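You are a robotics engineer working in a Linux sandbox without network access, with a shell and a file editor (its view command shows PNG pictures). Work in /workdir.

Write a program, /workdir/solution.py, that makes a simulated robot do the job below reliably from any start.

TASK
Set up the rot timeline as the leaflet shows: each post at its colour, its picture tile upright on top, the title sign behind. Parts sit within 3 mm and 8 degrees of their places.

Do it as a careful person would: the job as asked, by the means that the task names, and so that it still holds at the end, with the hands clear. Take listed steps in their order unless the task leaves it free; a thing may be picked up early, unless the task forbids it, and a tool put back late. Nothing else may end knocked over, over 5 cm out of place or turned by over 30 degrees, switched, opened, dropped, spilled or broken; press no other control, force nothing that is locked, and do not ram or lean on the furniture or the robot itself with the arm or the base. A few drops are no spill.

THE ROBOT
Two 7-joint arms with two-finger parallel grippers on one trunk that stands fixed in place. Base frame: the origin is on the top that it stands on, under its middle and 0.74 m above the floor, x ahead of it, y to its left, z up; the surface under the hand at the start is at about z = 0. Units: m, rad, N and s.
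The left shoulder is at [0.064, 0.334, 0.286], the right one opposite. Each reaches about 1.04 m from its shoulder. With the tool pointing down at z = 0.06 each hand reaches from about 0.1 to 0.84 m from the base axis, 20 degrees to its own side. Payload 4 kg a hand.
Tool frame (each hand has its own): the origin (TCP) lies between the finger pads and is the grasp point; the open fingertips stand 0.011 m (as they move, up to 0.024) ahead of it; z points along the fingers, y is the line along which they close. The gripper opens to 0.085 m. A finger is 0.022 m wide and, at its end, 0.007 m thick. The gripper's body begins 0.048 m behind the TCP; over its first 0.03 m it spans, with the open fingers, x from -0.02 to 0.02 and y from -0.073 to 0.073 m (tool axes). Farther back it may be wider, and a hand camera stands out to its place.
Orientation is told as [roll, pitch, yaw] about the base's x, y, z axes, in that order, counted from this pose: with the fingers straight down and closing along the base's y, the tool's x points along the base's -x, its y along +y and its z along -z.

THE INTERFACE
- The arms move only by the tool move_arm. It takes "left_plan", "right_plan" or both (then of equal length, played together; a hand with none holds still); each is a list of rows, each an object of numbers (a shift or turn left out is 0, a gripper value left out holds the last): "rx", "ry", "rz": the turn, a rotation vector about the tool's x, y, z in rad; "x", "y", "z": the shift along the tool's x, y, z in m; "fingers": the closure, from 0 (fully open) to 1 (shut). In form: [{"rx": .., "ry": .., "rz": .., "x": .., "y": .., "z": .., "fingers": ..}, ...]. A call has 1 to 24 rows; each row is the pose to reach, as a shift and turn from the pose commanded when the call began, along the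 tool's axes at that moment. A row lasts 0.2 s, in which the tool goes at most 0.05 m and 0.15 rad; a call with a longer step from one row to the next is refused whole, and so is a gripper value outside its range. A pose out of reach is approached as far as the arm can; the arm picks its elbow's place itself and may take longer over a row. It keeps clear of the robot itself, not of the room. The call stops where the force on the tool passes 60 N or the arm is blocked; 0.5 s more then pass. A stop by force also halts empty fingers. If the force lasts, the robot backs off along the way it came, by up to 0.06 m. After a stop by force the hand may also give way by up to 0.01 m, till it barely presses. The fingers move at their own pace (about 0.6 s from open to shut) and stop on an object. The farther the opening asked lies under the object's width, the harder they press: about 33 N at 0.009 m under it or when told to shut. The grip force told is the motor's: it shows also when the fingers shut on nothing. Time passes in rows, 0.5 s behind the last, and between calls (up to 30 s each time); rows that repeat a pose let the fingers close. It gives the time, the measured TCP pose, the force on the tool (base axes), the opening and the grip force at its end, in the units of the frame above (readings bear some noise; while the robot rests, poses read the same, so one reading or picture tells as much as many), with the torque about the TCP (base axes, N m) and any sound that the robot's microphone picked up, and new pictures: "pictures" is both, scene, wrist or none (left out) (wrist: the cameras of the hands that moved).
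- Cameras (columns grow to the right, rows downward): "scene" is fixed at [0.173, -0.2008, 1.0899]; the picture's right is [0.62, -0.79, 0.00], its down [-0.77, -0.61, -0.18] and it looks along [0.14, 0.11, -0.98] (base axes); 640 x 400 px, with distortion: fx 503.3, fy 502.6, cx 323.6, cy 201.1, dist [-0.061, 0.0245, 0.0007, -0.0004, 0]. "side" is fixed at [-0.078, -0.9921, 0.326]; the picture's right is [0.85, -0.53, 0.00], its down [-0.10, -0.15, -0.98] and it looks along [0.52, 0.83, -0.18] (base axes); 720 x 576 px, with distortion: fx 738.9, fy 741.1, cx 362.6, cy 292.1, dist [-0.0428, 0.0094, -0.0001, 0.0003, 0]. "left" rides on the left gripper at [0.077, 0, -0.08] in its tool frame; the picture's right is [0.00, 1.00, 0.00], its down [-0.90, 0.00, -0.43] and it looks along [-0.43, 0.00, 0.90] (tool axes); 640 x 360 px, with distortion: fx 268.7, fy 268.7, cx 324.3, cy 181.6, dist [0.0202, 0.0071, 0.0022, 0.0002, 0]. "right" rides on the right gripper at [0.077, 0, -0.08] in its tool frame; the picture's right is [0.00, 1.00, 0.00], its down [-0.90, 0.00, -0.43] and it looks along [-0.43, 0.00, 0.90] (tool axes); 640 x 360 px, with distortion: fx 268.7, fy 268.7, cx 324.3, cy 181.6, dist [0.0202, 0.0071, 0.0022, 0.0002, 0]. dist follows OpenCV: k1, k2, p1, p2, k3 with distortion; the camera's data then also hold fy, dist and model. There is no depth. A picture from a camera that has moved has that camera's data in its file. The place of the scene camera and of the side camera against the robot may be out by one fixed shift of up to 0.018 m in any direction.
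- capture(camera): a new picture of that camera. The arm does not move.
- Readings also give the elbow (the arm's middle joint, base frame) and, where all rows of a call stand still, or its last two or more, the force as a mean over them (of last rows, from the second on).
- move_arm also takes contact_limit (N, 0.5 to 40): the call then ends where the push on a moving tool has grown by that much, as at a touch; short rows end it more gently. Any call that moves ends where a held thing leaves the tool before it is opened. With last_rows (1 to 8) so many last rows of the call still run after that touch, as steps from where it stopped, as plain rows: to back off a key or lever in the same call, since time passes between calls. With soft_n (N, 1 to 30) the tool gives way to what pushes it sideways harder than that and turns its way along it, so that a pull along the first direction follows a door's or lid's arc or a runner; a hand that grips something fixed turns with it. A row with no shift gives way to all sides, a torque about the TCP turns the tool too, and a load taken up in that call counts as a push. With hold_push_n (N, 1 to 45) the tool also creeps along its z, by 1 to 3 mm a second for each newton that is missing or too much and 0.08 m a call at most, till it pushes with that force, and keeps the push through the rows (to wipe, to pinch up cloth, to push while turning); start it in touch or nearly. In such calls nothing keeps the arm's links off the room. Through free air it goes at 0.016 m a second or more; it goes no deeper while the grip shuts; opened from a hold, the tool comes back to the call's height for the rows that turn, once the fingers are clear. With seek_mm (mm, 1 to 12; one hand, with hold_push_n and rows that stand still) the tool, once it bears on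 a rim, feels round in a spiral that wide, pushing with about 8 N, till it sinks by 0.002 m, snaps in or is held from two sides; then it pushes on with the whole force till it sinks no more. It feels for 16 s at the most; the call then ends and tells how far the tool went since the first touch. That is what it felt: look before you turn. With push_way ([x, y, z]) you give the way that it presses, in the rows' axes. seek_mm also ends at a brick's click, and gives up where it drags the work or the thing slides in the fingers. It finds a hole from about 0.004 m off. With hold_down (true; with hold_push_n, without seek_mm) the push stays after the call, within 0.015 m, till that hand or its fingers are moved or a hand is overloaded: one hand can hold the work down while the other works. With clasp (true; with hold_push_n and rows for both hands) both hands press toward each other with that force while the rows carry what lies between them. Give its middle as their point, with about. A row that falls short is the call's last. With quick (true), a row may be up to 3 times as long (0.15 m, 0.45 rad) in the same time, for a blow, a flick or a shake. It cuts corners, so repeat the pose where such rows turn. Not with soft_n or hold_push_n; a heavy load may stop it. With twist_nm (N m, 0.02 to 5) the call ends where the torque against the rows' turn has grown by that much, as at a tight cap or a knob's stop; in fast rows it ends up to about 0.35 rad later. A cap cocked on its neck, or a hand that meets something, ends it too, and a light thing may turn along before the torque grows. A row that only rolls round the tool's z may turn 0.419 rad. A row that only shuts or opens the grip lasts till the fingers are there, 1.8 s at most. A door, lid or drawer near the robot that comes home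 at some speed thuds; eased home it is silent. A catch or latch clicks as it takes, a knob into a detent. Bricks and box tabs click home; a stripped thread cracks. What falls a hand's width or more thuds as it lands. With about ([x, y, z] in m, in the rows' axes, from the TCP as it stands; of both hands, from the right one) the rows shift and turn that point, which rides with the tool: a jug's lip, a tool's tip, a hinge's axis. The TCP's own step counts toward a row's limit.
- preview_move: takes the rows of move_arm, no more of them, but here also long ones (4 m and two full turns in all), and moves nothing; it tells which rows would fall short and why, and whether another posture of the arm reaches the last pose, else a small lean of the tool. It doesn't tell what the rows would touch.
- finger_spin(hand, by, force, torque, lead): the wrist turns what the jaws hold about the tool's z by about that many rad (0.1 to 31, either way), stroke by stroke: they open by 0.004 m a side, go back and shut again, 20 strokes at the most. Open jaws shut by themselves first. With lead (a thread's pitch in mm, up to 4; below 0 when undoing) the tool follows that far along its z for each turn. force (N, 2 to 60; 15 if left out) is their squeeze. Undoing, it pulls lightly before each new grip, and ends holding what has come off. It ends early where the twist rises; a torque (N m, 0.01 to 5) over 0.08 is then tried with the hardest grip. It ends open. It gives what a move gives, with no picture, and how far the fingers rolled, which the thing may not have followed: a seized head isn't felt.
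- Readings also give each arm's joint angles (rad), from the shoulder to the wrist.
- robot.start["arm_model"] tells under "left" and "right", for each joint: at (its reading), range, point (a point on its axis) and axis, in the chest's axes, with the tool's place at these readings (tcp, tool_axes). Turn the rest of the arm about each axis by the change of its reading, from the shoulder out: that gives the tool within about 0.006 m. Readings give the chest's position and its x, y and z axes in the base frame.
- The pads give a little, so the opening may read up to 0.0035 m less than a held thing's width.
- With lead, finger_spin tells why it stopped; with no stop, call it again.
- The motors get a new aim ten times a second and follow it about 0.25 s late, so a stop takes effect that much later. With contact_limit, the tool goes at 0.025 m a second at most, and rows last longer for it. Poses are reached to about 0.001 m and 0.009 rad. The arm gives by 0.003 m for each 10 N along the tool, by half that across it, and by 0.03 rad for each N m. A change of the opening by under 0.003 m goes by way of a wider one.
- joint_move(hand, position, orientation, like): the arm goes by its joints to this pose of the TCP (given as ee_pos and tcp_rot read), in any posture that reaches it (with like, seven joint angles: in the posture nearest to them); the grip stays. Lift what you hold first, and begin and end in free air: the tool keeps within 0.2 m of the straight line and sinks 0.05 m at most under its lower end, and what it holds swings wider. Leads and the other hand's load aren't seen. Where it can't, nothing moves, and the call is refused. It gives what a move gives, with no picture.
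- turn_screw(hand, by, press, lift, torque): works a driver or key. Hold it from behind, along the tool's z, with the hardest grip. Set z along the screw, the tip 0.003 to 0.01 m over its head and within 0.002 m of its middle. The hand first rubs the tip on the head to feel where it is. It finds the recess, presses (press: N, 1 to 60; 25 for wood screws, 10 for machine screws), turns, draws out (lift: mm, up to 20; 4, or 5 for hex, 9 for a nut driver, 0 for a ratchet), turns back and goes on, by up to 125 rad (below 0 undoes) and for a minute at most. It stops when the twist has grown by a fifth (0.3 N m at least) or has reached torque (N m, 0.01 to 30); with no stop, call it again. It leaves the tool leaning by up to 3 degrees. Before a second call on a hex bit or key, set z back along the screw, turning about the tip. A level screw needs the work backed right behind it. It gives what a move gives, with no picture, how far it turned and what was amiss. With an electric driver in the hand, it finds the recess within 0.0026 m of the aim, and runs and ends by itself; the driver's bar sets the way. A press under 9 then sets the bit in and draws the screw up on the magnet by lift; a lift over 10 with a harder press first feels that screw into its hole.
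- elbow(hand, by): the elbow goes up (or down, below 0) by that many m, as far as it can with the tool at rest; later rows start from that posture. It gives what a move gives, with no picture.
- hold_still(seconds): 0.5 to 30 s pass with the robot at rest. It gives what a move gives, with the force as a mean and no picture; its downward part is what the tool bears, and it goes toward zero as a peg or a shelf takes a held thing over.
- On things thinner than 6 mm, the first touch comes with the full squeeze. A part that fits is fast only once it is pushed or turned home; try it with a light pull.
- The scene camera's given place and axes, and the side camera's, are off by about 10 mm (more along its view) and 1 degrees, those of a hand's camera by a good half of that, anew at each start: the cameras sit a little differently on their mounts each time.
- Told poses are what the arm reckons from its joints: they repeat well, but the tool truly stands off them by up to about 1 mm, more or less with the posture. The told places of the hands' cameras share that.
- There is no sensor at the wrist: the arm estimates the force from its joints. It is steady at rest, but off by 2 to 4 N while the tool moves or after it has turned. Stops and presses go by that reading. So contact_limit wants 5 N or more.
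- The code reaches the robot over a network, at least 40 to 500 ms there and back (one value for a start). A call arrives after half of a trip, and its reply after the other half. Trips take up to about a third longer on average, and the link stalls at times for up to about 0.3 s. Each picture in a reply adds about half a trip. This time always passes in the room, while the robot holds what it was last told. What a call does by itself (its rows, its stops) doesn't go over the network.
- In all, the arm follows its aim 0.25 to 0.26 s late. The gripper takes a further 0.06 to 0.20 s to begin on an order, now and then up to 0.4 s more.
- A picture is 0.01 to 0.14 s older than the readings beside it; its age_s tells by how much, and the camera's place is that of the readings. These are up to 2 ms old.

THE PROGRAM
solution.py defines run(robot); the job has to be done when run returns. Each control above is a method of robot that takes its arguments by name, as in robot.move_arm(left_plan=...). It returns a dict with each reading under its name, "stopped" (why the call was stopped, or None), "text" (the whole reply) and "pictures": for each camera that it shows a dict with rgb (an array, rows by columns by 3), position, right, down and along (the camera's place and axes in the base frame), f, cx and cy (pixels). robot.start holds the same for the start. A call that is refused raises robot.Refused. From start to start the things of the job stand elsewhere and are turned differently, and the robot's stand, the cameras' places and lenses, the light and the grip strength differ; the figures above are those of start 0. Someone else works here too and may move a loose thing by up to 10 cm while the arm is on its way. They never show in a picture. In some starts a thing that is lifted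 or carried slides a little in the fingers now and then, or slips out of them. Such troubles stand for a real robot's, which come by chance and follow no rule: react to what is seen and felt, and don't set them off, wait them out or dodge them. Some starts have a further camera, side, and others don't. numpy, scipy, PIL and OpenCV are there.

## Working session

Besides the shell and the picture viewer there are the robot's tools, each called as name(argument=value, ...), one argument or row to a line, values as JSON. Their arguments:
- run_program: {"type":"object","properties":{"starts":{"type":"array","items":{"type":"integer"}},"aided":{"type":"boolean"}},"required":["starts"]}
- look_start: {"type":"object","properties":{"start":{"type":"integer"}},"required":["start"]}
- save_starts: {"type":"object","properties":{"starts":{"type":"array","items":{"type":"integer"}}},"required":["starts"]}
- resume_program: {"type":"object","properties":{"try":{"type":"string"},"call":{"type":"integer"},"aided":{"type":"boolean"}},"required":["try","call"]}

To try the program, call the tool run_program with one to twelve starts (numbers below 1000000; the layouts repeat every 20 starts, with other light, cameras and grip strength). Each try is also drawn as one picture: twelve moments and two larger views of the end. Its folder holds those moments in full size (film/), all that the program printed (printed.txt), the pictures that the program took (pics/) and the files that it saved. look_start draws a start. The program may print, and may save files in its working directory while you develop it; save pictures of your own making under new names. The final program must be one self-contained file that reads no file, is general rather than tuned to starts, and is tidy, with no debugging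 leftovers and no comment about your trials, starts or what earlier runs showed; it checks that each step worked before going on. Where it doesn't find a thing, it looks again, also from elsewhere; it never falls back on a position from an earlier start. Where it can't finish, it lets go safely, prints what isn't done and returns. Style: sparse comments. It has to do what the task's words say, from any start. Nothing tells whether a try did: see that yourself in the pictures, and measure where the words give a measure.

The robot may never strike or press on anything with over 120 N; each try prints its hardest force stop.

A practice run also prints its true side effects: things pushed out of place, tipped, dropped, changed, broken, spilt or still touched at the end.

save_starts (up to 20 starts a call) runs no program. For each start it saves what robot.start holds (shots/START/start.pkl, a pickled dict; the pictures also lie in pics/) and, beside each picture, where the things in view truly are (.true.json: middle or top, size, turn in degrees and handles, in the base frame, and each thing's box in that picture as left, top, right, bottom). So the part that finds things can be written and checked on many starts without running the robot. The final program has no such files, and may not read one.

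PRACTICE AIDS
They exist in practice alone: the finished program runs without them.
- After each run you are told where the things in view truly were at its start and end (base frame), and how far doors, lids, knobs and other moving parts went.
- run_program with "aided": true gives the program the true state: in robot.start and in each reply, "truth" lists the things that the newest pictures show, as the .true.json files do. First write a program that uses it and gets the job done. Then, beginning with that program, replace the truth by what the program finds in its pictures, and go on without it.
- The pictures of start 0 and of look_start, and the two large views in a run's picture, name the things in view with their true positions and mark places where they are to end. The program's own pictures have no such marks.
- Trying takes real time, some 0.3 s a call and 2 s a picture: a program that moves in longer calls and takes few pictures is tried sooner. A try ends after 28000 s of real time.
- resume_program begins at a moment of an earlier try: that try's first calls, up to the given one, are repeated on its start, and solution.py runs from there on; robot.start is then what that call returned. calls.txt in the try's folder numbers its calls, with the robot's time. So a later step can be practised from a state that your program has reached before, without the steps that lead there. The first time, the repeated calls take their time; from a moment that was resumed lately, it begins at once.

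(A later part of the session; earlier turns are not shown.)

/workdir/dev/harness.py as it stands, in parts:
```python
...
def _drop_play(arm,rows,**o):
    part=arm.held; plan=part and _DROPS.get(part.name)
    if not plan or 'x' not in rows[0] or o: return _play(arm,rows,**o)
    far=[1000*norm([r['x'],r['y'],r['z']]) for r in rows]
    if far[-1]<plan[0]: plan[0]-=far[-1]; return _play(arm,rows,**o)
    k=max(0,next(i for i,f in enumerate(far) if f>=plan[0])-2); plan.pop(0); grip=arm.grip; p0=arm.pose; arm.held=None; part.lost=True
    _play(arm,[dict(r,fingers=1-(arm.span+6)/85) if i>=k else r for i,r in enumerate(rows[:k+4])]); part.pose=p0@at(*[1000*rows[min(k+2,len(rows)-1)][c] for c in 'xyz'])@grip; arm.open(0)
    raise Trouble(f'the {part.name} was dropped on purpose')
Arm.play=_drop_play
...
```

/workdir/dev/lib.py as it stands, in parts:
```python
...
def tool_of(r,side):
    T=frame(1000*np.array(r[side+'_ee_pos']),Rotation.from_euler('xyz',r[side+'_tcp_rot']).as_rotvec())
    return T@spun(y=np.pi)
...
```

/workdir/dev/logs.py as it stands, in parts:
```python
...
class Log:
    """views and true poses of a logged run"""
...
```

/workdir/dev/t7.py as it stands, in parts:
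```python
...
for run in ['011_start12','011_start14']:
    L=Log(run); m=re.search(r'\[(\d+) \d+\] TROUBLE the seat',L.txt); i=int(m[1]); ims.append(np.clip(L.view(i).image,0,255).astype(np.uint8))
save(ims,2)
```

View /workdir/pics/a.png

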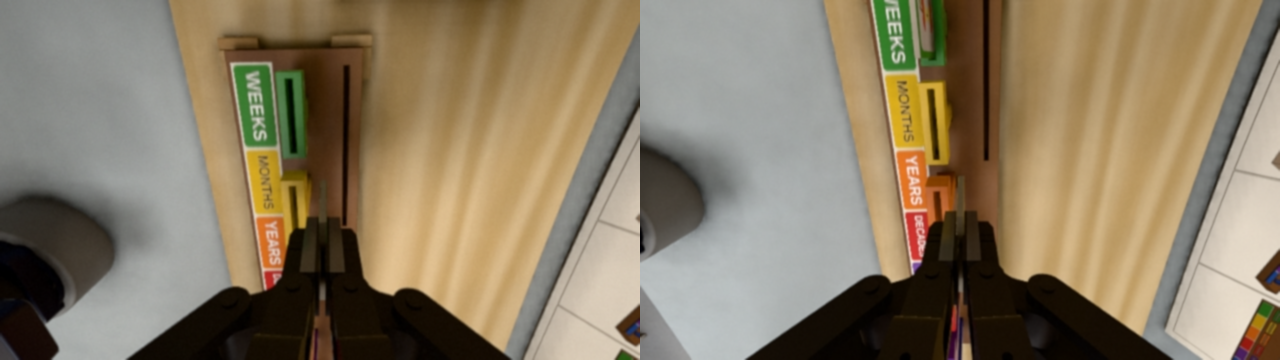

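```bash
cd /workdir; for s in 2 6 9 12 14; do echo -n "start $s spots: "; grep " spot" runs/011_start$s/debug.txt | sed -E 's/ +/ /g' | awk 'NR==2||NR>8{printf "%s %s %s %s; ",$4,$5,$6,$7}' | cut -c1-170; echo; done; for s in 6 9 12 14; do echo "--- $s"; grep -E "TROUBLE|examine ->|grip (left|right) (pass|lay)|hand_over|set_up -> |sunk" runs/011_start$s/debug.txt | sed -E 's/^\[([0-9]+) [0-9]+\] +/\1 /; s/ +/ /g; s/TROUBLE the //; s/was dropped on purpose/DROP/; s/examine -> (.).*/ex\1/; s/set_up -> (.).*/OK\1/; s/grip (.)[a-z]* ([a-z]*) .*\(([0-9]*),.*/\1:\2\3/; s/== hand_over.*/ho/; s/seat of.*/SEAT/; s/^[0-9]+ (ex|ho|OK|sunk|[lr]:)/\1/' | tr '\n' ',' | cut -c1-1100; echo; done
```

```text
start 2 spots: 0.94 [300. 88.] ; 0.73 [300. 88.] ; 0.73 [300. 88.] ; 0.72 [349.98 90.37] ; 0.73 [349.98 90.37] ; 0.73 [349.98 90.37] ; 0.73 [349.98 90.37] ; 0.73 [349.98 90.37] ; 0.73 [

start 6 spots: 0.95 [294. -20.] ; 0.92 [294. -20.] ; 0.92 [294. -20.] ; 0.8 [294. -20.] ; 0.8 [294. -20.] ; 0.77 [294. -18.] ; 0.79 [294. -18.] ; 0.8 [294. -20.] ; 0.8 [294. -20.] ; 0.8

start 9 spots: 0.95 [249.97 -18. ]; 0.88 [249.97 -18. ]; 0.8 [249.97 -18. ]; 0.82 [249.97 -18. ]; 0.77 [287.66 -8.68] ; 0.76 [287.66 -8.68] ; 0.76 [287.66 -8.68] ; 0.76 [287.66 -8.68] ;

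start 12 spots: 0.95 [241.97 2. ]; 0.9 [241.97 2. ]; 0.83 [241.97 2. ]; 0.74 [284.28 -1.06] ; 0.73 [284.28 -1.06] ; 0.73 [284.28 -1.06] ; 0.73 [284.28 -1.06] ; 0.73 [284.28 -1.06] ; 0.73

start 14 spots: 0.94 [298. -12.] ; 0.77 [298. -12.] ; 0.77 [298. -12.] ; 0.72 [298. -12.] ; 0.72 [298. -12.] ; 0.73 [340.67 -30.52] ; 0.72 [340.67 -30.52] ; 0.72 [340.67 -30.52] ; 0.72 [

--- 6
sunk 0.2,sunk 14.0,OKT,88 yellow post DROP,exT,l:lay14,exT,l:pass14,ho,sunk 13.2,OKT,sunk 13.3,OKT,sunk 13.7,OKT,sunk 13.1,OKT,273 blue post DROP,exT,l:pass14,302 hand met something on its way to the blue post,exT,l:pass14,ho,sunk 12.6,OKT,sunk 10.7,OKT,sunk 10.7,OKT,431 orange tile DROP,exT,sunk 10.4,OKT,491 red tile DROP,exT,r:pass40,ho,sunk 12.2,OKT,sunk 11.2,OKT,sunk 10.3,OKT,sunk -0.0,sunk 0.0,sunk -0.4,sunk 0.0,sunk -0.4,sunk -0.2,sunk 0.0,sunk -0.3,sunk 0.0,sunk 0.0,sunk -0.4,sunk -0.4,sunk 13.5,OKT,OKT,sunk 1.1,sunk 13.9,OKT,exF,exF,exF,exF,exF,exT,OKT,837 TROUBLE no grip on the green tile is free,OKF,exT,OKT,OKT,OKT,OKT,OKT,

--- 9
sunk 9.7,OKT,sunk 13.1,OKT,100 orange post slipped out,exT,sunk 13.6,OKT,162 red post DROP,exT,l:pass14,ho,sunk 14.0,OKT,242 purple post DROP,exT,sunk 13.1,OKT,sunk 12.9,OKT,329 green tile DROP,exT,374 SEAT,exT,r:pass40,ho,434 SEAT,exT,l:pass40,ho,489 green tile slipped out,exT,526 SEAT,exT,r:pass40,ho,585 SEAT,exT,l:pass40,ho,643 SEAT,exT,r:pass40,ho,703 SEAT,OKF,exT,r:lay3,exT,r:pass40,ho,810 SEAT,exT,l:pass40,847 hand met something on its way to the yellow tile,exT,l:pass40,880 hand met something on its way to the yellow tile,exT,l:pass40,913 hand met something on its way to the yellow tile,exT,l:pass40,944 hand met something on its way to the yellow tile,exT,l:pass40,976 hand met something on its way to the yellow tile,

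--- 12
sunk 1.4,sunk 2.0,sunk 1.9,sunk 13.9,OKT,96 yellow post DROP,exT,sunk 12.8,OKT,sunk 13.2,OKT,179 red post DROP,exT,sunk 13.1,OKT,sunk 13.0,OKT,sunk 12.7,OKT,285 green tile DROP,exT,327 SEAT,exT,r:pass40,ho,370 green tile slipped out,exT,r:pass40,ho,423 SEAT,exT,l:pass40,ho,481 SEAT,483 green tile slipped out,exT,r:pass40,ho,520 green tile slipped out,exT,r:pass40,ho,572 green tile slipped out,OKF,exT,r:lay3,exT,r:pass40,ho,657 yellow tile DROP,exT,r:pass40,ho,712 SEAT,exT,l:pass40,ho,754 yellow tile slipped out,exT,l:pass40,ho,806 SEAT,exT,r:pass40,ho,866 SEAT,exT,l:pass40,ho,924 SEAT,exT,r:pass40,ho,982 SEAT,OKF,

--- 14
sunk 12.9,OKT,sunk 12.9,OKT,sunk 13.6,OKT,sunk 12.8,OKT,148 purple post DROP,exT,l:lay14,exT,l:pass14,ho,sunk 13.7,OKT,262 blue post DROP,exT,l:lay14,exT,l:pass14,ho,sunk 12.9,OKT,sunk 10.7,OKT,403 yellow tile DROP,exF,exT,458 SEAT,exT,r:pass40,ho,504 yellow tile slipped out,exT,r:pass40,541 grip on the yellow tile is not right,exT,r:pass40,ho,596 SEAT,exT,l:pass40,ho,652 SEAT,exT,r:pass40,692 grip on the yellow tile is not right,exT,r:pass40,727 grip on the yellow tile is not right,OKF,743 SEAT,exT,r:pass40,ho,804 SEAT,exT,l:pass40,ho,862 SEAT,exT,r:pass40,ho,921 SEAT,exT,l:pass40,960 grip on the orange tile is not right,exT,l:pass40,ho,
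```

```bash
cd /workdir; f(){ sed -E 's/ +/ /g; s/ q \[[^]]*\]//' | cut -c1-120; }; for s in 9 12 14; do grep -B3 "TROUBLE.*tile slipped" runs/011_start$s/debug.txt | f | grep -v "^--" | cut -c1-70 | paste - - - - | cut -c1-250; done; echo; grep -B4 "TROUBLE the grip on" runs/011_start14/debug.txt | f | grep -E "go|open" | head -6; grep -A6 "pass.*(40" runs/011_start14/debug.txt | head -0; echo; grep -A14 -m1 "== insert right title" runs/011_start6/debug.txt | grep -E "align|sunk" | f;  grep "align title\|align base" runs/011_start5/debug.txt | tail -n +13 | head -16 | f
```

```text
[487 879] go l [290. 570. 220.] err [-0.7 -0.3 -0.2] [ 2. -4. 1.] w 54	[487 879] == insert right green tile	[488 884] go r [367.2 -11.1 121.4] err [ 0.6 -1.4 -1.2] [-2. -5. 2.] w	[489 885] TROUBLE the green tile slipped out
[368 709] go r [381.1 -22.4 55.5] err [-0.2 0.4 -1.1] [-1. 0. -0.] w 3	[368 709] == hand_over right	[369 710] go r [380.9 -22. 121. ] err [ 0.4 -0.7 0.1] [-2. 3. -0.] w 3	[370 714] TROUBLE the green tile slipped out
[481 950] TROUBLE the seat of the green tile is not where it was	[482 952] go r [258.6 82.8 150.4] err [ 0. -0.2 0.7] [ 0. 0. -0.] w 2.	[482 952] == lay_down right	[483 956] TROUBLE the green tile slipped out
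[518 1030] go r [368.2 8. 55.7] err [-0.1 0.2 -1.3] [-0. -0. -0.] w 39	[518 1030] == hand_over right	[519 1031] go r [368.1 8.2 121.2] err [-0.1 -0.7 0.1] [ 1. -2. -2.] w 	[520 1035] TROUBLE the green tile slipped out
[570 1140] go r [ 290. -570. 220.] err [0.4 0.5 0.1] [ 0. 3. -0.] w 54	[570 1140] == insert left green tile	[571 1145] go l [365.7 -18.2 120.9] err [-0.7 0.1 0. ] [ 6. -2. 1.] w 	[572 1147] TROUBLE the green tile slipped out
[752 1510] open l 0 -> 39.9	[753 1511] go l [381.4 -14.7 56. ] err [ 0.1 0.3 -0.3] [ 2. -2. 0.] w 	[753 1511] == hand_over left	[754 1513] TROUBLE the yellow tile slipped out
[501 1052] open l 19 -> 18.8	[502 1057] go l [436.2 28.8 219.4] err [ 0.3 -0.8 -0.7] [ 5. 3. -2.] w	[503 1058] go l [436.2 28.8 162.5] err [ 0.4 0.8 -0. ] [-8. 1. -2.] w 	[504 1059] TROUBLE the yellow tile slipped out

[538 1133] go r [420.7 9.5 36.5] err [-0. -0.1 0.1] [-2. -4. -6.] w 48.0
[539 1136] go r [420.4 9.4 25.6] err [ 0.7 -0.6 4.2] [-2. -4. -6.] touch w 48.0
[540 1138] open r 0 -> 0.0
[541 1140] open r 56 -> 56.4
[689 1453] go r [429.5 -8.9 36.7] err [-0.5 -0.2 0.4] [6. 5. 0.] w 48.0
[690 1456] go r [429.2 -9.1 25.7] err [1. 0.3 4.3] [6. 5. 0.] touch w 48.0

[623 1186] align title sign q 0.82 [-0.34 -0.13 0.01] [-0.15 0.28 0.14] true d=[-0.39 0.63 -0.22] yaw -90.0 tilt 0
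[623 1186] align base q 0.57 [ 2.37 -0.25 -0.22] [-0. -0. 0.16] 
[627 1192] sunk -0.0
[46 80] align title sign q 0.93 [ 0.27 0.03 -0.05] [0.14 0.11 0.13] true d=[-0.01 -0.19 0.55] yaw -90.0 tilt 0
[59 98] align title sign q 0.78 [-0.2 0.06 -0.02] [ 0.07 -0.09 -0.02] true d=[-0.2 0.72 -5.13] yaw -91.0 tilt 0
[59 98] align base q 0.77 [ 0.15 -0.59 -0.11] [-0.01 0. -0.09] 
[70 114] align title sign q 0.74 [-0.92 0.62 -0.35] [-0.51 -3.4 -0.2 ] true d=[ 1.12 -0.62 -5.33] yaw -90.0 tilt 3
[80 125] align title sign q 1.00 [ 0.19 -0.64 0.06] [ 0.19 -0.14 -0.01] true d=[-0.23 -0.43 -5.17] yaw -90.0 tilt 1
[80 125] align base q 0.80 [ 0.23 -0.38 -0.26] [ 0. 0. -0.07] 
[93 145] align title sign q 0.88 [-0.67 0.84 -0.4 ] [-0.69 -1.16 -0.36] true d=[ 1.01 -2.43 -4.04] yaw -90.0 tilt 1
[103 156] align title sign q 0.77 [ 0.2 0.29 -0.03] [ 0.29 -0.16 -0.06] true d=[ 0.12 -2.9 -3.91] yaw -90.0 tilt 1
[103 156] align base q 0.77 [ 0.05 -0.03 0.05] [-0.01 0. 0.02] 
[117 176] align title sign q 0.90 [-1.25 0.27 -0.34] [-0.69 -1.56 0.11] true d=[ 0.73 -3.11 -4.76] yaw -90.0 tilt 1
[127 187] align title sign q 0.82 [ 0.06 0.28 -0.03] [ 0.25 -0.11 0. ] true d=[ 0.03 -3.72 -5.81] yaw -90.0 tilt 0
[127 187] align base q 0.80 [ 0.08 -1.16 -0.02] [-0.01 0. -0.03] 
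[222 321] align title sign q 0.56 [10.09 -5.9 -8.35] [ -1.9 0.44 -11.67] true d=[-13.89 0.34 0.24] yaw 179.0 tilt 90
[222 321] align title sign q 0.55 [ 0.13 -0.26 -0.03] [-0.06 -0. -0.13] true d=[-14.14 0.38 0.38] yaw 179.0 tilt 90
[222 321] align title sign q 0.93 [ 9.82 8.58 -8.1 ] [ -2.16 -0.49 -11.69] true d=[ 0. -0.06 0.18] yaw 179.0 tilt 90
[222 321] align title sign q 0.94 [ 0.14 0.08 -0.04] [-0.01 0.03 -0.13] true d=[ 0.08 -0.02 0.32] yaw 179.0 tilt 90
```

```bash
cd /workdir; f(){ sed -E 's/ +/ /g; s/ q \[[^]]*\]//' | cut -c1-125; }; awk '{t=$1; gsub(/\[/,"",t); if (t+0>=664 && t+0<=838) print}' runs/011_start6/debug.txt | grep -vE " go | open |guess|spot" | grep -A4 -E "== sight" | grep -E "align|rate|sits|sight ->" | f | head -16; cd dev; cat > t8.py <<'E'
from logs import *
for run in ['011_start9','011_start12','011_start14']:
    L=Log(run); out=[]
    for m in re.finditer(r'\[(\d+) \d+\] grip (\w+) pass.*\(40, 48',L.txt):
        i=int(m[1]); s=m[2]; j=next(j for j in range(i,i+25) if L.L[j][0]=='move_arm' and L.L[j][1].get(s+'_plan',[{}])[0].get('fingers')==1) if any(L.L[j][0]=='move_arm' and L.L[j][1].get(s+'_plan',[{}])[0].get('fingers')==1 for j in range(i,min(i+25,len(L.L)))) else None
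        if j is None: continue
        a,b=L.L[j-1][2],L.L[j][2]; T=tool_of(a,s)
        out.append(f"{s[0]} z{T[2,3]:.1f} lean{T[2,1]*1000:.0f} F{a[s+'_force'][2]:.0f}>{b[s+'_force'][2]:.0f} w{b[s+'_opening']*1000:.0f}")
    print(run,' | '.join(out))
E
python3 t8.py
```

```text
[683 1269] align title sign q 1.00 [ 0.66 0.19 -0.14] [ 0.04 1.04 -0.39] true d=[0.41 0.58 0.56] yaw -90.0 tilt 1
[683 1269] rate [0.44]
[683 1269] sight -> True
[683 1269] sits True [-0.26 0.32 0.35]
[686 1272] align yellow post q 0.75 [ 0.33 0.23 -0.2 ] [-0.23 -0.12 -0.1 ] true d=[ 0.13 0.52 -0.66] yaw -90.0 tilt 0
[686 1272] rate [0.47]
[686 1272] sight -> True
[686 1272] sits True [-2.02 0.42 1.09]
[689 1276] align red post q 0.56 [0.56 0.02 0.33] [-0.18 0.52 0.2 ] true d=[ 0.2 0.47 -1.25] yaw -90.0 tilt 0
[689 1276] rate [0.37]
[689 1276] sight -> True
[689 1276] sits False [-2.2 0.47 1.68]
[718 1318] align red post q 0.59 [-0.16 0.09 0.64] [0.07 0.32 0.07] true d=[ 0.58 1.09 -0.75] yaw -90.0 tilt 0
[718 1318] rate [0.35]
[718 1318] sight -> True
[718 1318] sits True [0.13 0.56 0.74]
011_start9 r z30.6 lean-16 F1>4 w40 | l z29.3 lean5 F0>3 w40 | r z30.1 lean-9 F2>3 w40 | l z29.9 lean17 F0>2 w40 | r z30.7 lean-24 F1>2 w40 | r z32.9 lean3 F2>4 w40
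011_start12 r z30.6 lean-17 F1>2 w40 | r z30.2 lean23 F1>4 w40 | l z29.6 lean4 F2>4 w40 | r z30.6 lean-24 F2>3 w40 | r z29.9 lean12 F0>1 w40 | r z29.8 lean-10 F1>2 w40 | r z29.5 lean10 F3>4 w40 | l z31.1 lean66 F0>4 w40 | l z29.4 lean0 F1>2 w40 | r z29.9 lean-11 F1>2 w40 | l z29.5 lean7 F1>4 w40 | r z30.0 lean-16 F1>4 w40
011_start14 r z29.6 lean-14 F0>4 w40 | r z29.8 lean-21 F0>7 w0 | r z29.4 lean-16 F0>2 w40 | l z29.4 lean2 F0>-1 w40 | r z30.0 lean-26 F1>8 w0 | r z30.0 lean-26 F1>7 w0 | r z32.6 lean-121 F0>2 w40 | l z33.0 lean122 F0>1 w40 | r z32.3 lean-115 F-0>1 w40 | l z33.0 lean129 F-1>1 w0 | l z29.7 lean4 F2>2 w40
```

```bash
cd /workdir && wc -l src/*.py && cat src/a_geom.py src/c_arm.py
```

```text
  197 src/a_geom.py
  269 src/b_vision.py
  146 src/c_arm.py
  562 src/d_job.py
 1174 total
"""Builds the rot timeline: six posts, their picture tiles, then the title sign. Lengths are in mm."""
import itertools

import cv2
import numpy as np
from scipy.ndimage import gaussian_filter1d
from scipy.optimize import least_squares, linear_sum_assignment
from scipy.spatial.transform import Rotation

inv, norm = np.linalg.inv, np.linalg.norm
DEG = np.pi / 180
RNG = np.random.default_rng(0)


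class Trouble(Exception):
    """A step did not work."""


class Impasse(Trouble):
    """A step cannot work as things lie now."""


# ---------------------------------------------------------------- geometry

def frame(shift=(0, 0, 0), turn=(0, 0, 0)):
    shift = np.asarray(shift, float)
    pose = np.zeros(shift.shape[:-1] + (4, 4))
    pose[..., :3, :3] = Rotation.from_rotvec(turn).as_matrix()
    pose[..., :3, 3], pose[..., 3, 3] = shift, 1
    return pose


def axes(x, y, z, shift=(0, 0, 0)):
    return frame(shift, Rotation.from_matrix(np.column_stack([x, y, z])).as_rotvec())


def at(x=0, y=0, z=0):
    return frame((x, y, z))


def spun(x=0, y=0, z=0):
    return frame(turn=(x, y, z))


def apply(pose, points):
    return points @ np.swapaxes(pose[..., :3, :3], -1, -2) + pose[..., None, :3, 3]


def turn_of(pose):
    return Rotation.from_matrix(pose[..., :3, :3]).as_rotvec()


def wrap(angle):
    return (angle + np.pi) % (2 * np.pi) - np.pi


def block(x, y, long_x, long_y, low, high):
    return [[x - long_x / 2, y - long_y / 2, low], [x + long_x / 2, y + long_y / 2, high]]


def outline(boxes, spacing):
    """Points along the edges of boxes. For each also: its edge's direction, the way into its box,
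    whether that box is flat (a mark on a surface), and a weight."""
    found = []
    for low, high in np.array(boxes, float):
        for axis in np.flatnonzero(high > low):
            way, end = np.eye(3)[axis], min(0.75 * spacing, (high[axis] - low[axis]) / 3)
            count = int((high[axis] - low[axis] - 2 * end) / spacing) + 2
            run = np.linspace(low[axis] + end, high[axis] - end, count)
            for point in itertools.product(*[run if k == axis else sorted({low[k], high[k]}) for k in range(3)]):
                inward = np.sign((low + high) / 2 - point) * (1 - way)
                found.append((*point, *way, *inward, (low == high).any(), count ** -0.7))
    found = np.reshape(found, (-1, 11))
    return found[:, :3], found[:, 3:6], found[:, 6:9], found[:, 9:10], found[:, 10]


class Body:
    """A rigid thing made of boxes, with the outlines that it shows to a camera."""

    def __init__(self, boxes, pose=None, outlines=(), spacing=2.5):
        self.boxes, self.pose, self.spacing = np.array(boxes, float), pose, spacing
        self.points, self.ways, inwards, marked, self.weights = outline(outlines, spacing)
        self.darker = inwards * marked

    def hides(self, eye, points, grow):
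        back = inv(self.pose)
        eye = apply(back, eye[None])[0]
        ray = (apply(back, points) - eye + 1e-9)[:, None]
        a, b = (self.boxes[:, 0] - grow - eye) / ray, (self.boxes[:, 1] + grow - eye) / ray
        enter, leave = np.minimum(a, b).max(2), np.maximum(a, b).min(2)
        return ((enter < leave) & (enter < 1) & (enter > 0)).any(1)

    def gap(self, other, poses):
        """Least clearance to another body at each of these poses (below 0: overlap)."""
        poses = inv(other.pose) @ np.reshape(poses, (-1, 4, 4))
        own = np.swapaxes(poses[:, :3, :3], 1, 2)
        fixed = np.broadcast_to(np.eye(3), own.shape)
        ways = np.concatenate([own, fixed, np.cross(own[:, :, None], fixed[:, None]).reshape(-1, 9, 3) + 1e-9], 1)
        ways /= norm(ways, axis=2, keepdims=True)
        middle = ways @ np.swapaxes(apply(poses, self.boxes.mean(1)), 1, 2)
        reach = np.abs(ways @ poses[:, :3, :3]) @ np.ptp(self.boxes, axis=1).T / 2
        apart = np.abs(middle[..., None] - (ways @ other.boxes.mean(1).T)[:, :, None])
        apart -= reach[..., None] + (np.abs(ways) @ np.ptp(other.boxes, axis=1).T / 2)[:, :, None]
        return apart.max(1).min((1, 2))

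    def corners(self):
        return np.array([list(itertools.product(*box.T)) for box in self.boxes])

    def height(self, xy):
        """The body's top over these points (0 beside it); meant for bodies that stand upright."""
        local = ((xy - self.pose[:2, 3]) @ self.pose[:2, :2])[..., None, :]
        over = ((local > self.boxes[:, 0, :2]) & (local < self.boxes[:, 1, :2])).all(-1)
        return (over * (self.boxes[:, 1, 2] + self.pose[2, 3])).max(-1)


def fingertips(width):
    """How far the fingertips stand ahead of the TCP at this opening."""
    return np.sqrt(57.5 ** 2 - (width / 2 - 5.5) ** 2) - 33


def hand_body(width, pose=None):
    tip, w = fingertips(width), width / 2
    finger = [[[-11, w, tip - 38], [11, w + 7.5, tip]],
              [[-11, w, tip - 38], [11, w + 15, tip - 19]],
              [[-19.5, w, tip - 58], [19.5, w + 32, tip - 38]],
              [[-19.5, 0, -58], [19.5, min(w + 48, 73), min(tip - 50, -37)]]]
    mirrored = [[[a[0], -b[1], a[2]], [b[0], -a[1], b[2]]] for a, b in finger]
    return Body(finger + mirrored + [block(0, 0, 40, 126 + width / 4, -92, -48), block(0, 0, 92, 92, -330, -90),
                                     block(77, 0, 62, 36, -115, -73), block(-50, 0, 24, 36, -118, -80),
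                                     block(60, 0, 50, 96, -170, -140)], pose)


# ---------------------------------------------------------------- the kit, measured from the middle of the base at table height

COLOURS = ['green', 'yellow', 'orange', 'red', 'purple', 'blue']
PAINTS = np.array([(53, 138, 42), (225, 186, 28), (231, 126, 36), (204, 54, 47), (121, 77, 170), (56, 104, 202)])
HUE_SPREADS = (35, 13, 13, 16, 35, 28)
# The share of red, green and blue light that a tile's border takes away, against the white panel inside it.
INKS = np.array([(59, 30, 75), (-2, 10, 99), (-2, 41, 91), (10, 63, 77), (50, 73, 46), (73, 64, 24)]) / 100
BROWN = (135, 85, 50)
STATIONS = [140 - 56 * i for i in range(6)]
BOARD_TOP, RACK_TOP, BASE_TOP = 8, 22, 30
LABEL_X, LABEL_TOP = -28, 30.8
SIGN_SLOT = (33, 105)
POST_SITES = [(x, y, 11) for x in (45, 125) for y in (235, 295, 355)]
TILE_SITES = [(x, y, 14) for x in (45, 125) for y in (-235, -295, -355)]
SIGN_SITE = (197, -295, 12)
TABLE = [block(0, 0, 3000, 3000, -50, 0)]
MAST = [block(50, 0, 90, 90, 0, 900)]
BOARD = [block(70, 0, 300, 800, 0, BOARD_TOP), block(85, 295, 120, 180, 0, RACK_TOP),
         block(85, -295, 120, 180, 0, RACK_TOP), block(197, -295, 26, 140, 0, 28)]
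LEAFLET = [block(385 + 15 * k, 0, 310 - 30 * k, 560, 0, 45 * (k + 1)) for k in range(6)]
BASE = [block(0, 0, 86, 350, BOARD_TOP, BASE_TOP)]
BASE_MARKS = ([block(0, y, 15, 15, BASE_TOP, BASE_TOP) for y in STATIONS]
              + [block(LABEL_X, y, 24.5, 53.2, LABEL_TOP, LABEL_TOP) for y in STATIONS]
              + [block(*SIGN_SLOT, 4, 121, BASE_TOP, BASE_TOP)])


class Part(Body):
    """A piece of the model. Its origin is under its foot, x runs through its thickness and z up."""

    def __init__(self, kind, index=0):
        self.kind, self.index, self.picture, self.lost = kind, index, None, False
        self.name = 'title sign' if kind == 'sign' else f'{COLOURS[index]} {kind}'
        self.thick, self.wide, self.tall, self.depth = {
            'post': (14, 48, 48 + 14 * index, 14), 'tile': (3, 40, 40, 10), 'sign': (3, 120, 135, 14)}[kind]
        top, marks = self.tall, []
        boxes = [block(0, 0, 3, self.wide, 0, top)]
        if kind == 'post':
            boxes = [block(0, 0, 13.7, 47.6, top - 15.3, top), block(0, 0, 13.5, 13.5, 0, top - 15.3)]
            marks = [block(0, 0, 4, 41, top, top)]
        if kind == 'tile':
            marks = [block(x, 0, 0, 33, 3.5, 36.5) for x in (-1.5, 1.5)]
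        super().__init__(boxes, None, boxes + marks, 5 if kind == 'sign' else 2)
        self.darker *= -1 if kind == 'tile' else 1
        self.rim = outline(boxes, 14) if kind == 'post' else outline([block(0, 0, 0, 33, 3.5, 36.5)], 7)

    def probes(self, poses, eye):
        """For each pose, pairs of points on and beside the part's colour, and how plainly the eye sees each pair."""
        sight = apply(inv(poses), eye[None]) - [0, 0, self.tall / 2]
        sight /= norm(sight, axis=2, keepdims=True)
        points, ways, inwards = self.rim[:3]
        if self.kind == 'post':
            across = np.cross(ways, sight)
            weights = norm(across, axis=2) + 1e-6
            across *= (3 * np.sign((across * inwards).sum(2)) / weights)[..., None]
            weights *= (inwards * sight + ways).prod(2) < 0
            return apply(poses, points + across), apply(poses, points - across), weights
        on, off = points - 1.75 * inwards, points + 2 * inwards
        if self.kind == 'sign':
            on, off = [np.array([(0, y, z) for y in range(-50, 51, 20)]) for z in (22, 55)]
        face = 1.5 * np.sign(sight) * [1, 0, 0]
        weights = norm(np.cross(off - on, sight), axis=2) / norm(off - on, axis=1)
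        return apply(poses, on + face), apply(poses, off + face), weights * np.minimum(3 * np.abs(sight[..., 0]), 1)

    def point(self, height):
        return (self.pose @ at(z=height))[:3, 3]


# ---------------------------------------------------------------- arms

DOWN = spun(y=np.pi)
CEILING = 245
OVERRUN = 90  # how far a hand goes on before it stops for a part that has slipped out


def pointing(yaw, x, y, z):
    return at(x, y, z) @ spun(z=yaw * DEG) @ DOWN


def raised(pose, z):
    return at(z=z - pose[2, 3]) @ pose


class Arm:
    def __init__(self, robot, side):
        self.robot, self.side, self.sign = robot, side, 1 if side == 'left' else -1
        self.shoulder = np.array([60, 330 * self.sign, 286])
        self.rest = self.mirrored(90, 290, 570, 220)
        self.mount, self.gains = np.eye(4), 1
        self.pose = self.held = self.grip = self.span = None
        self.read(robot.start)

    def mirrored(self, yaw, x, y, z):
        """A pose given for the left hand, as this hand would take it."""
        return pointing(yaw * self.sign, x, y * self.sign, z)

    def read(self, reply):
        before, turn = self.pose, Rotation.from_euler('xyz', reply[self.side + '_tcp_rot']).as_rotvec()
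        self.pose = frame(1000 * np.array(reply[self.side + '_ee_pos']), turn) @ DOWN
        self.width = 1000 * reply[self.side + '_opening']
        self.joints = reply[self.side + '_joint angles']
        self.elbow = 1000 * np.array(reply[self.side + '_elbow']) - self.shoulder
        if self.held:
            part = self.held
            part.pose = self.pose @ self.grip
            if self.width < 0.6 * self.span or 'left the tool' in (reply['stopped'] or ''):
                self.held, part.lost = None, True
                back = (before - self.pose)[:3, 3]
                part.pose = at(*back * min(1, OVERRUN / (norm(back) + 1))) @ part.pose
                raise Trouble(f'the {part.name} slipped out')
        return reply

    def body(self):
        return hand_body(self.width, self.pose)

    def look(self):
        picture = self.robot.capture(camera=self.side)['pictures'][self.side]
        return View(picture, self.mount, self.body(), self.gains)

    def wrist(self, pose):
        return (pose @ at(z=-309.5))[:3, 3] - self.shoulder

    def attitude(self, pose):
        """The tool's lean from straight down, its yaw, and how far that turns the last joint from its middle."""
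        axis = np.cross([0, 0, -1], pose[:3, 2])
        lean = axis / (norm(axis) + 1e-9) * np.arctan2(norm(axis), -pose[2, 2])
        middle = np.pi + np.arctan2(*self.wrist(pose)[1::-1])
        twist = wrap(turn_of(frame(turn=-lean) @ pose @ DOWN)[2] - middle)
        return lean, middle + twist, twist

    def strain(self, pose):
        return abs(self.attitude(pose)[2] + 0.8 * self.sign)

    def bend(self, pose):
        """The angle between forearm and tool with the elbow up."""
        wrist = self.wrist(pose)
        out = wrist / norm(wrist)
        up = np.cross(np.cross(out, [0, 0, 1]), out)
        angle = np.arccos(np.clip((wrist @ wrist + 314 ** 2 - 421 ** 2) / (628 * norm(wrist)), -1, 1))
        return np.arccos((np.cos(angle) * out - np.sin(angle) * up / norm(up)) @ pose[:3, 2])

    def reaches(self, pose, spare=0):
        wrist = self.wrist(pose)
        return (245 + spare < norm(wrist) < 700 and wrist[0] > 70 + 3 * spare and self.bend(pose) < 2
                and abs(self.attitude(pose)[2]) < (150 - spare) * DEG)

    def lifted(self, pose, z):
        """The pose raised to a height, or as far towards it as the wrist bends."""
        steps = (raised(pose, height) for height in np.arange(z, pose[2, 3], -6))
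        return next((step for step in steps if self.bend(step) < 2), pose)

    def path(self, start, goal, step):
        (lean, yaw, _), (last_lean, last_yaw, _) = self.attitude(start), self.attitude(goal)
        swing = wrap(last_yaw - yaw) if abs(wrap(last_yaw - yaw)) < 0.3 else last_yaw - yaw
        way = goal[:3, 3] - start[:3, 3]
        count = int(max(norm(way) / step, (norm(last_lean - lean) + abs(swing)) / 0.13)) + 1
        t = np.arange(1, count + 1)[:, None] / count
        return (frame(start[:3, 3] + t * way, lean + t * (last_lean - lean))
                @ frame(0 * t * way, (yaw + t * swing) * [0, 0, 1]) @ DOWN)

    def play(self, rows, **options):
        return self.read(self.robot.move_arm(**{self.side + '_plan': rows}, **options))['stopped']

    def go(self, goal, step=35, touch=None, turning=True):
        """Moves straight to a pose. With touch (N) it ends at a contact, and tells whether there was one."""
        options = {'contact_limit': touch} if touch else {}
        for _ in range(6):
            steps = inv(self.pose) @ self.path(self.pose, goal, step)
            rows = np.c_[steps[:, :3, 3] / 1000, turn_of(steps) * turning][:24].tolist()
            stopped = self.play([dict(zip(('x', 'y', 'z', 'rx', 'ry', 'rz'), row)) for row in rows], **options)
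            if stopped and 'left the tool' in stopped:
                continue
            if stopped and touch:
                return True
            if stopped:
                raise Trouble(f'the {self.side} arm was stopped: {stopped}')
            if len(steps) <= 24:
                return False

    def move(self, goal):
        for _ in range(4):
            off = inv(self.pose) @ goal
            if norm(off[:3, 3]) < 2.5 and norm(turn_of(off)) < 0.04:
                return
            self.go(goal)
            self.raise_elbow()
        raise Trouble(f'the {self.side} arm falls short')

    def shift(self, way, step=20, touch=None):
        return self.go(at(*way) @ self.pose, step, touch, turning=False)

    def open(self, width):
        self.play([{'fingers': 1 - min(width, 85) / 85}])

    def raise_elbow(self):
        aside = np.cross(self.wrist(self.pose), [0, 0, 1])
        if abs(self.elbow @ aside) > 130 * norm(aside):
            self.read(self.robot.elbow(hand=self.side, by=0.3))

    def wound_up(self):
        return abs(self.joints[0]) > 2.3 or abs(self.joints[2]) > 1.6

    def unfold(self):
        """Brings the arm into its elbow-up posture, out on its own side."""
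        x, y, z = self.pose[:3, 3]
        self.shift((min(330 - x, 0), 0, np.clip(z, 220, 280) - z), 35)
        place = np.array([310, 330 * self.sign, 220])
        self.shift(place - self.pose[:3, 3], 35)
        self.read(self.robot.elbow(hand=self.side, by=0.3))
        self.read(self.robot.joint_move(hand=self.side, position=(place / 1000).tolist(),
                                        orientation=[0, 0, self.sign * np.pi / 2], like=[0, 0, 0, 2.2, 0, 0.94, np.pi / 2]))
        self.go(self.rest)
```

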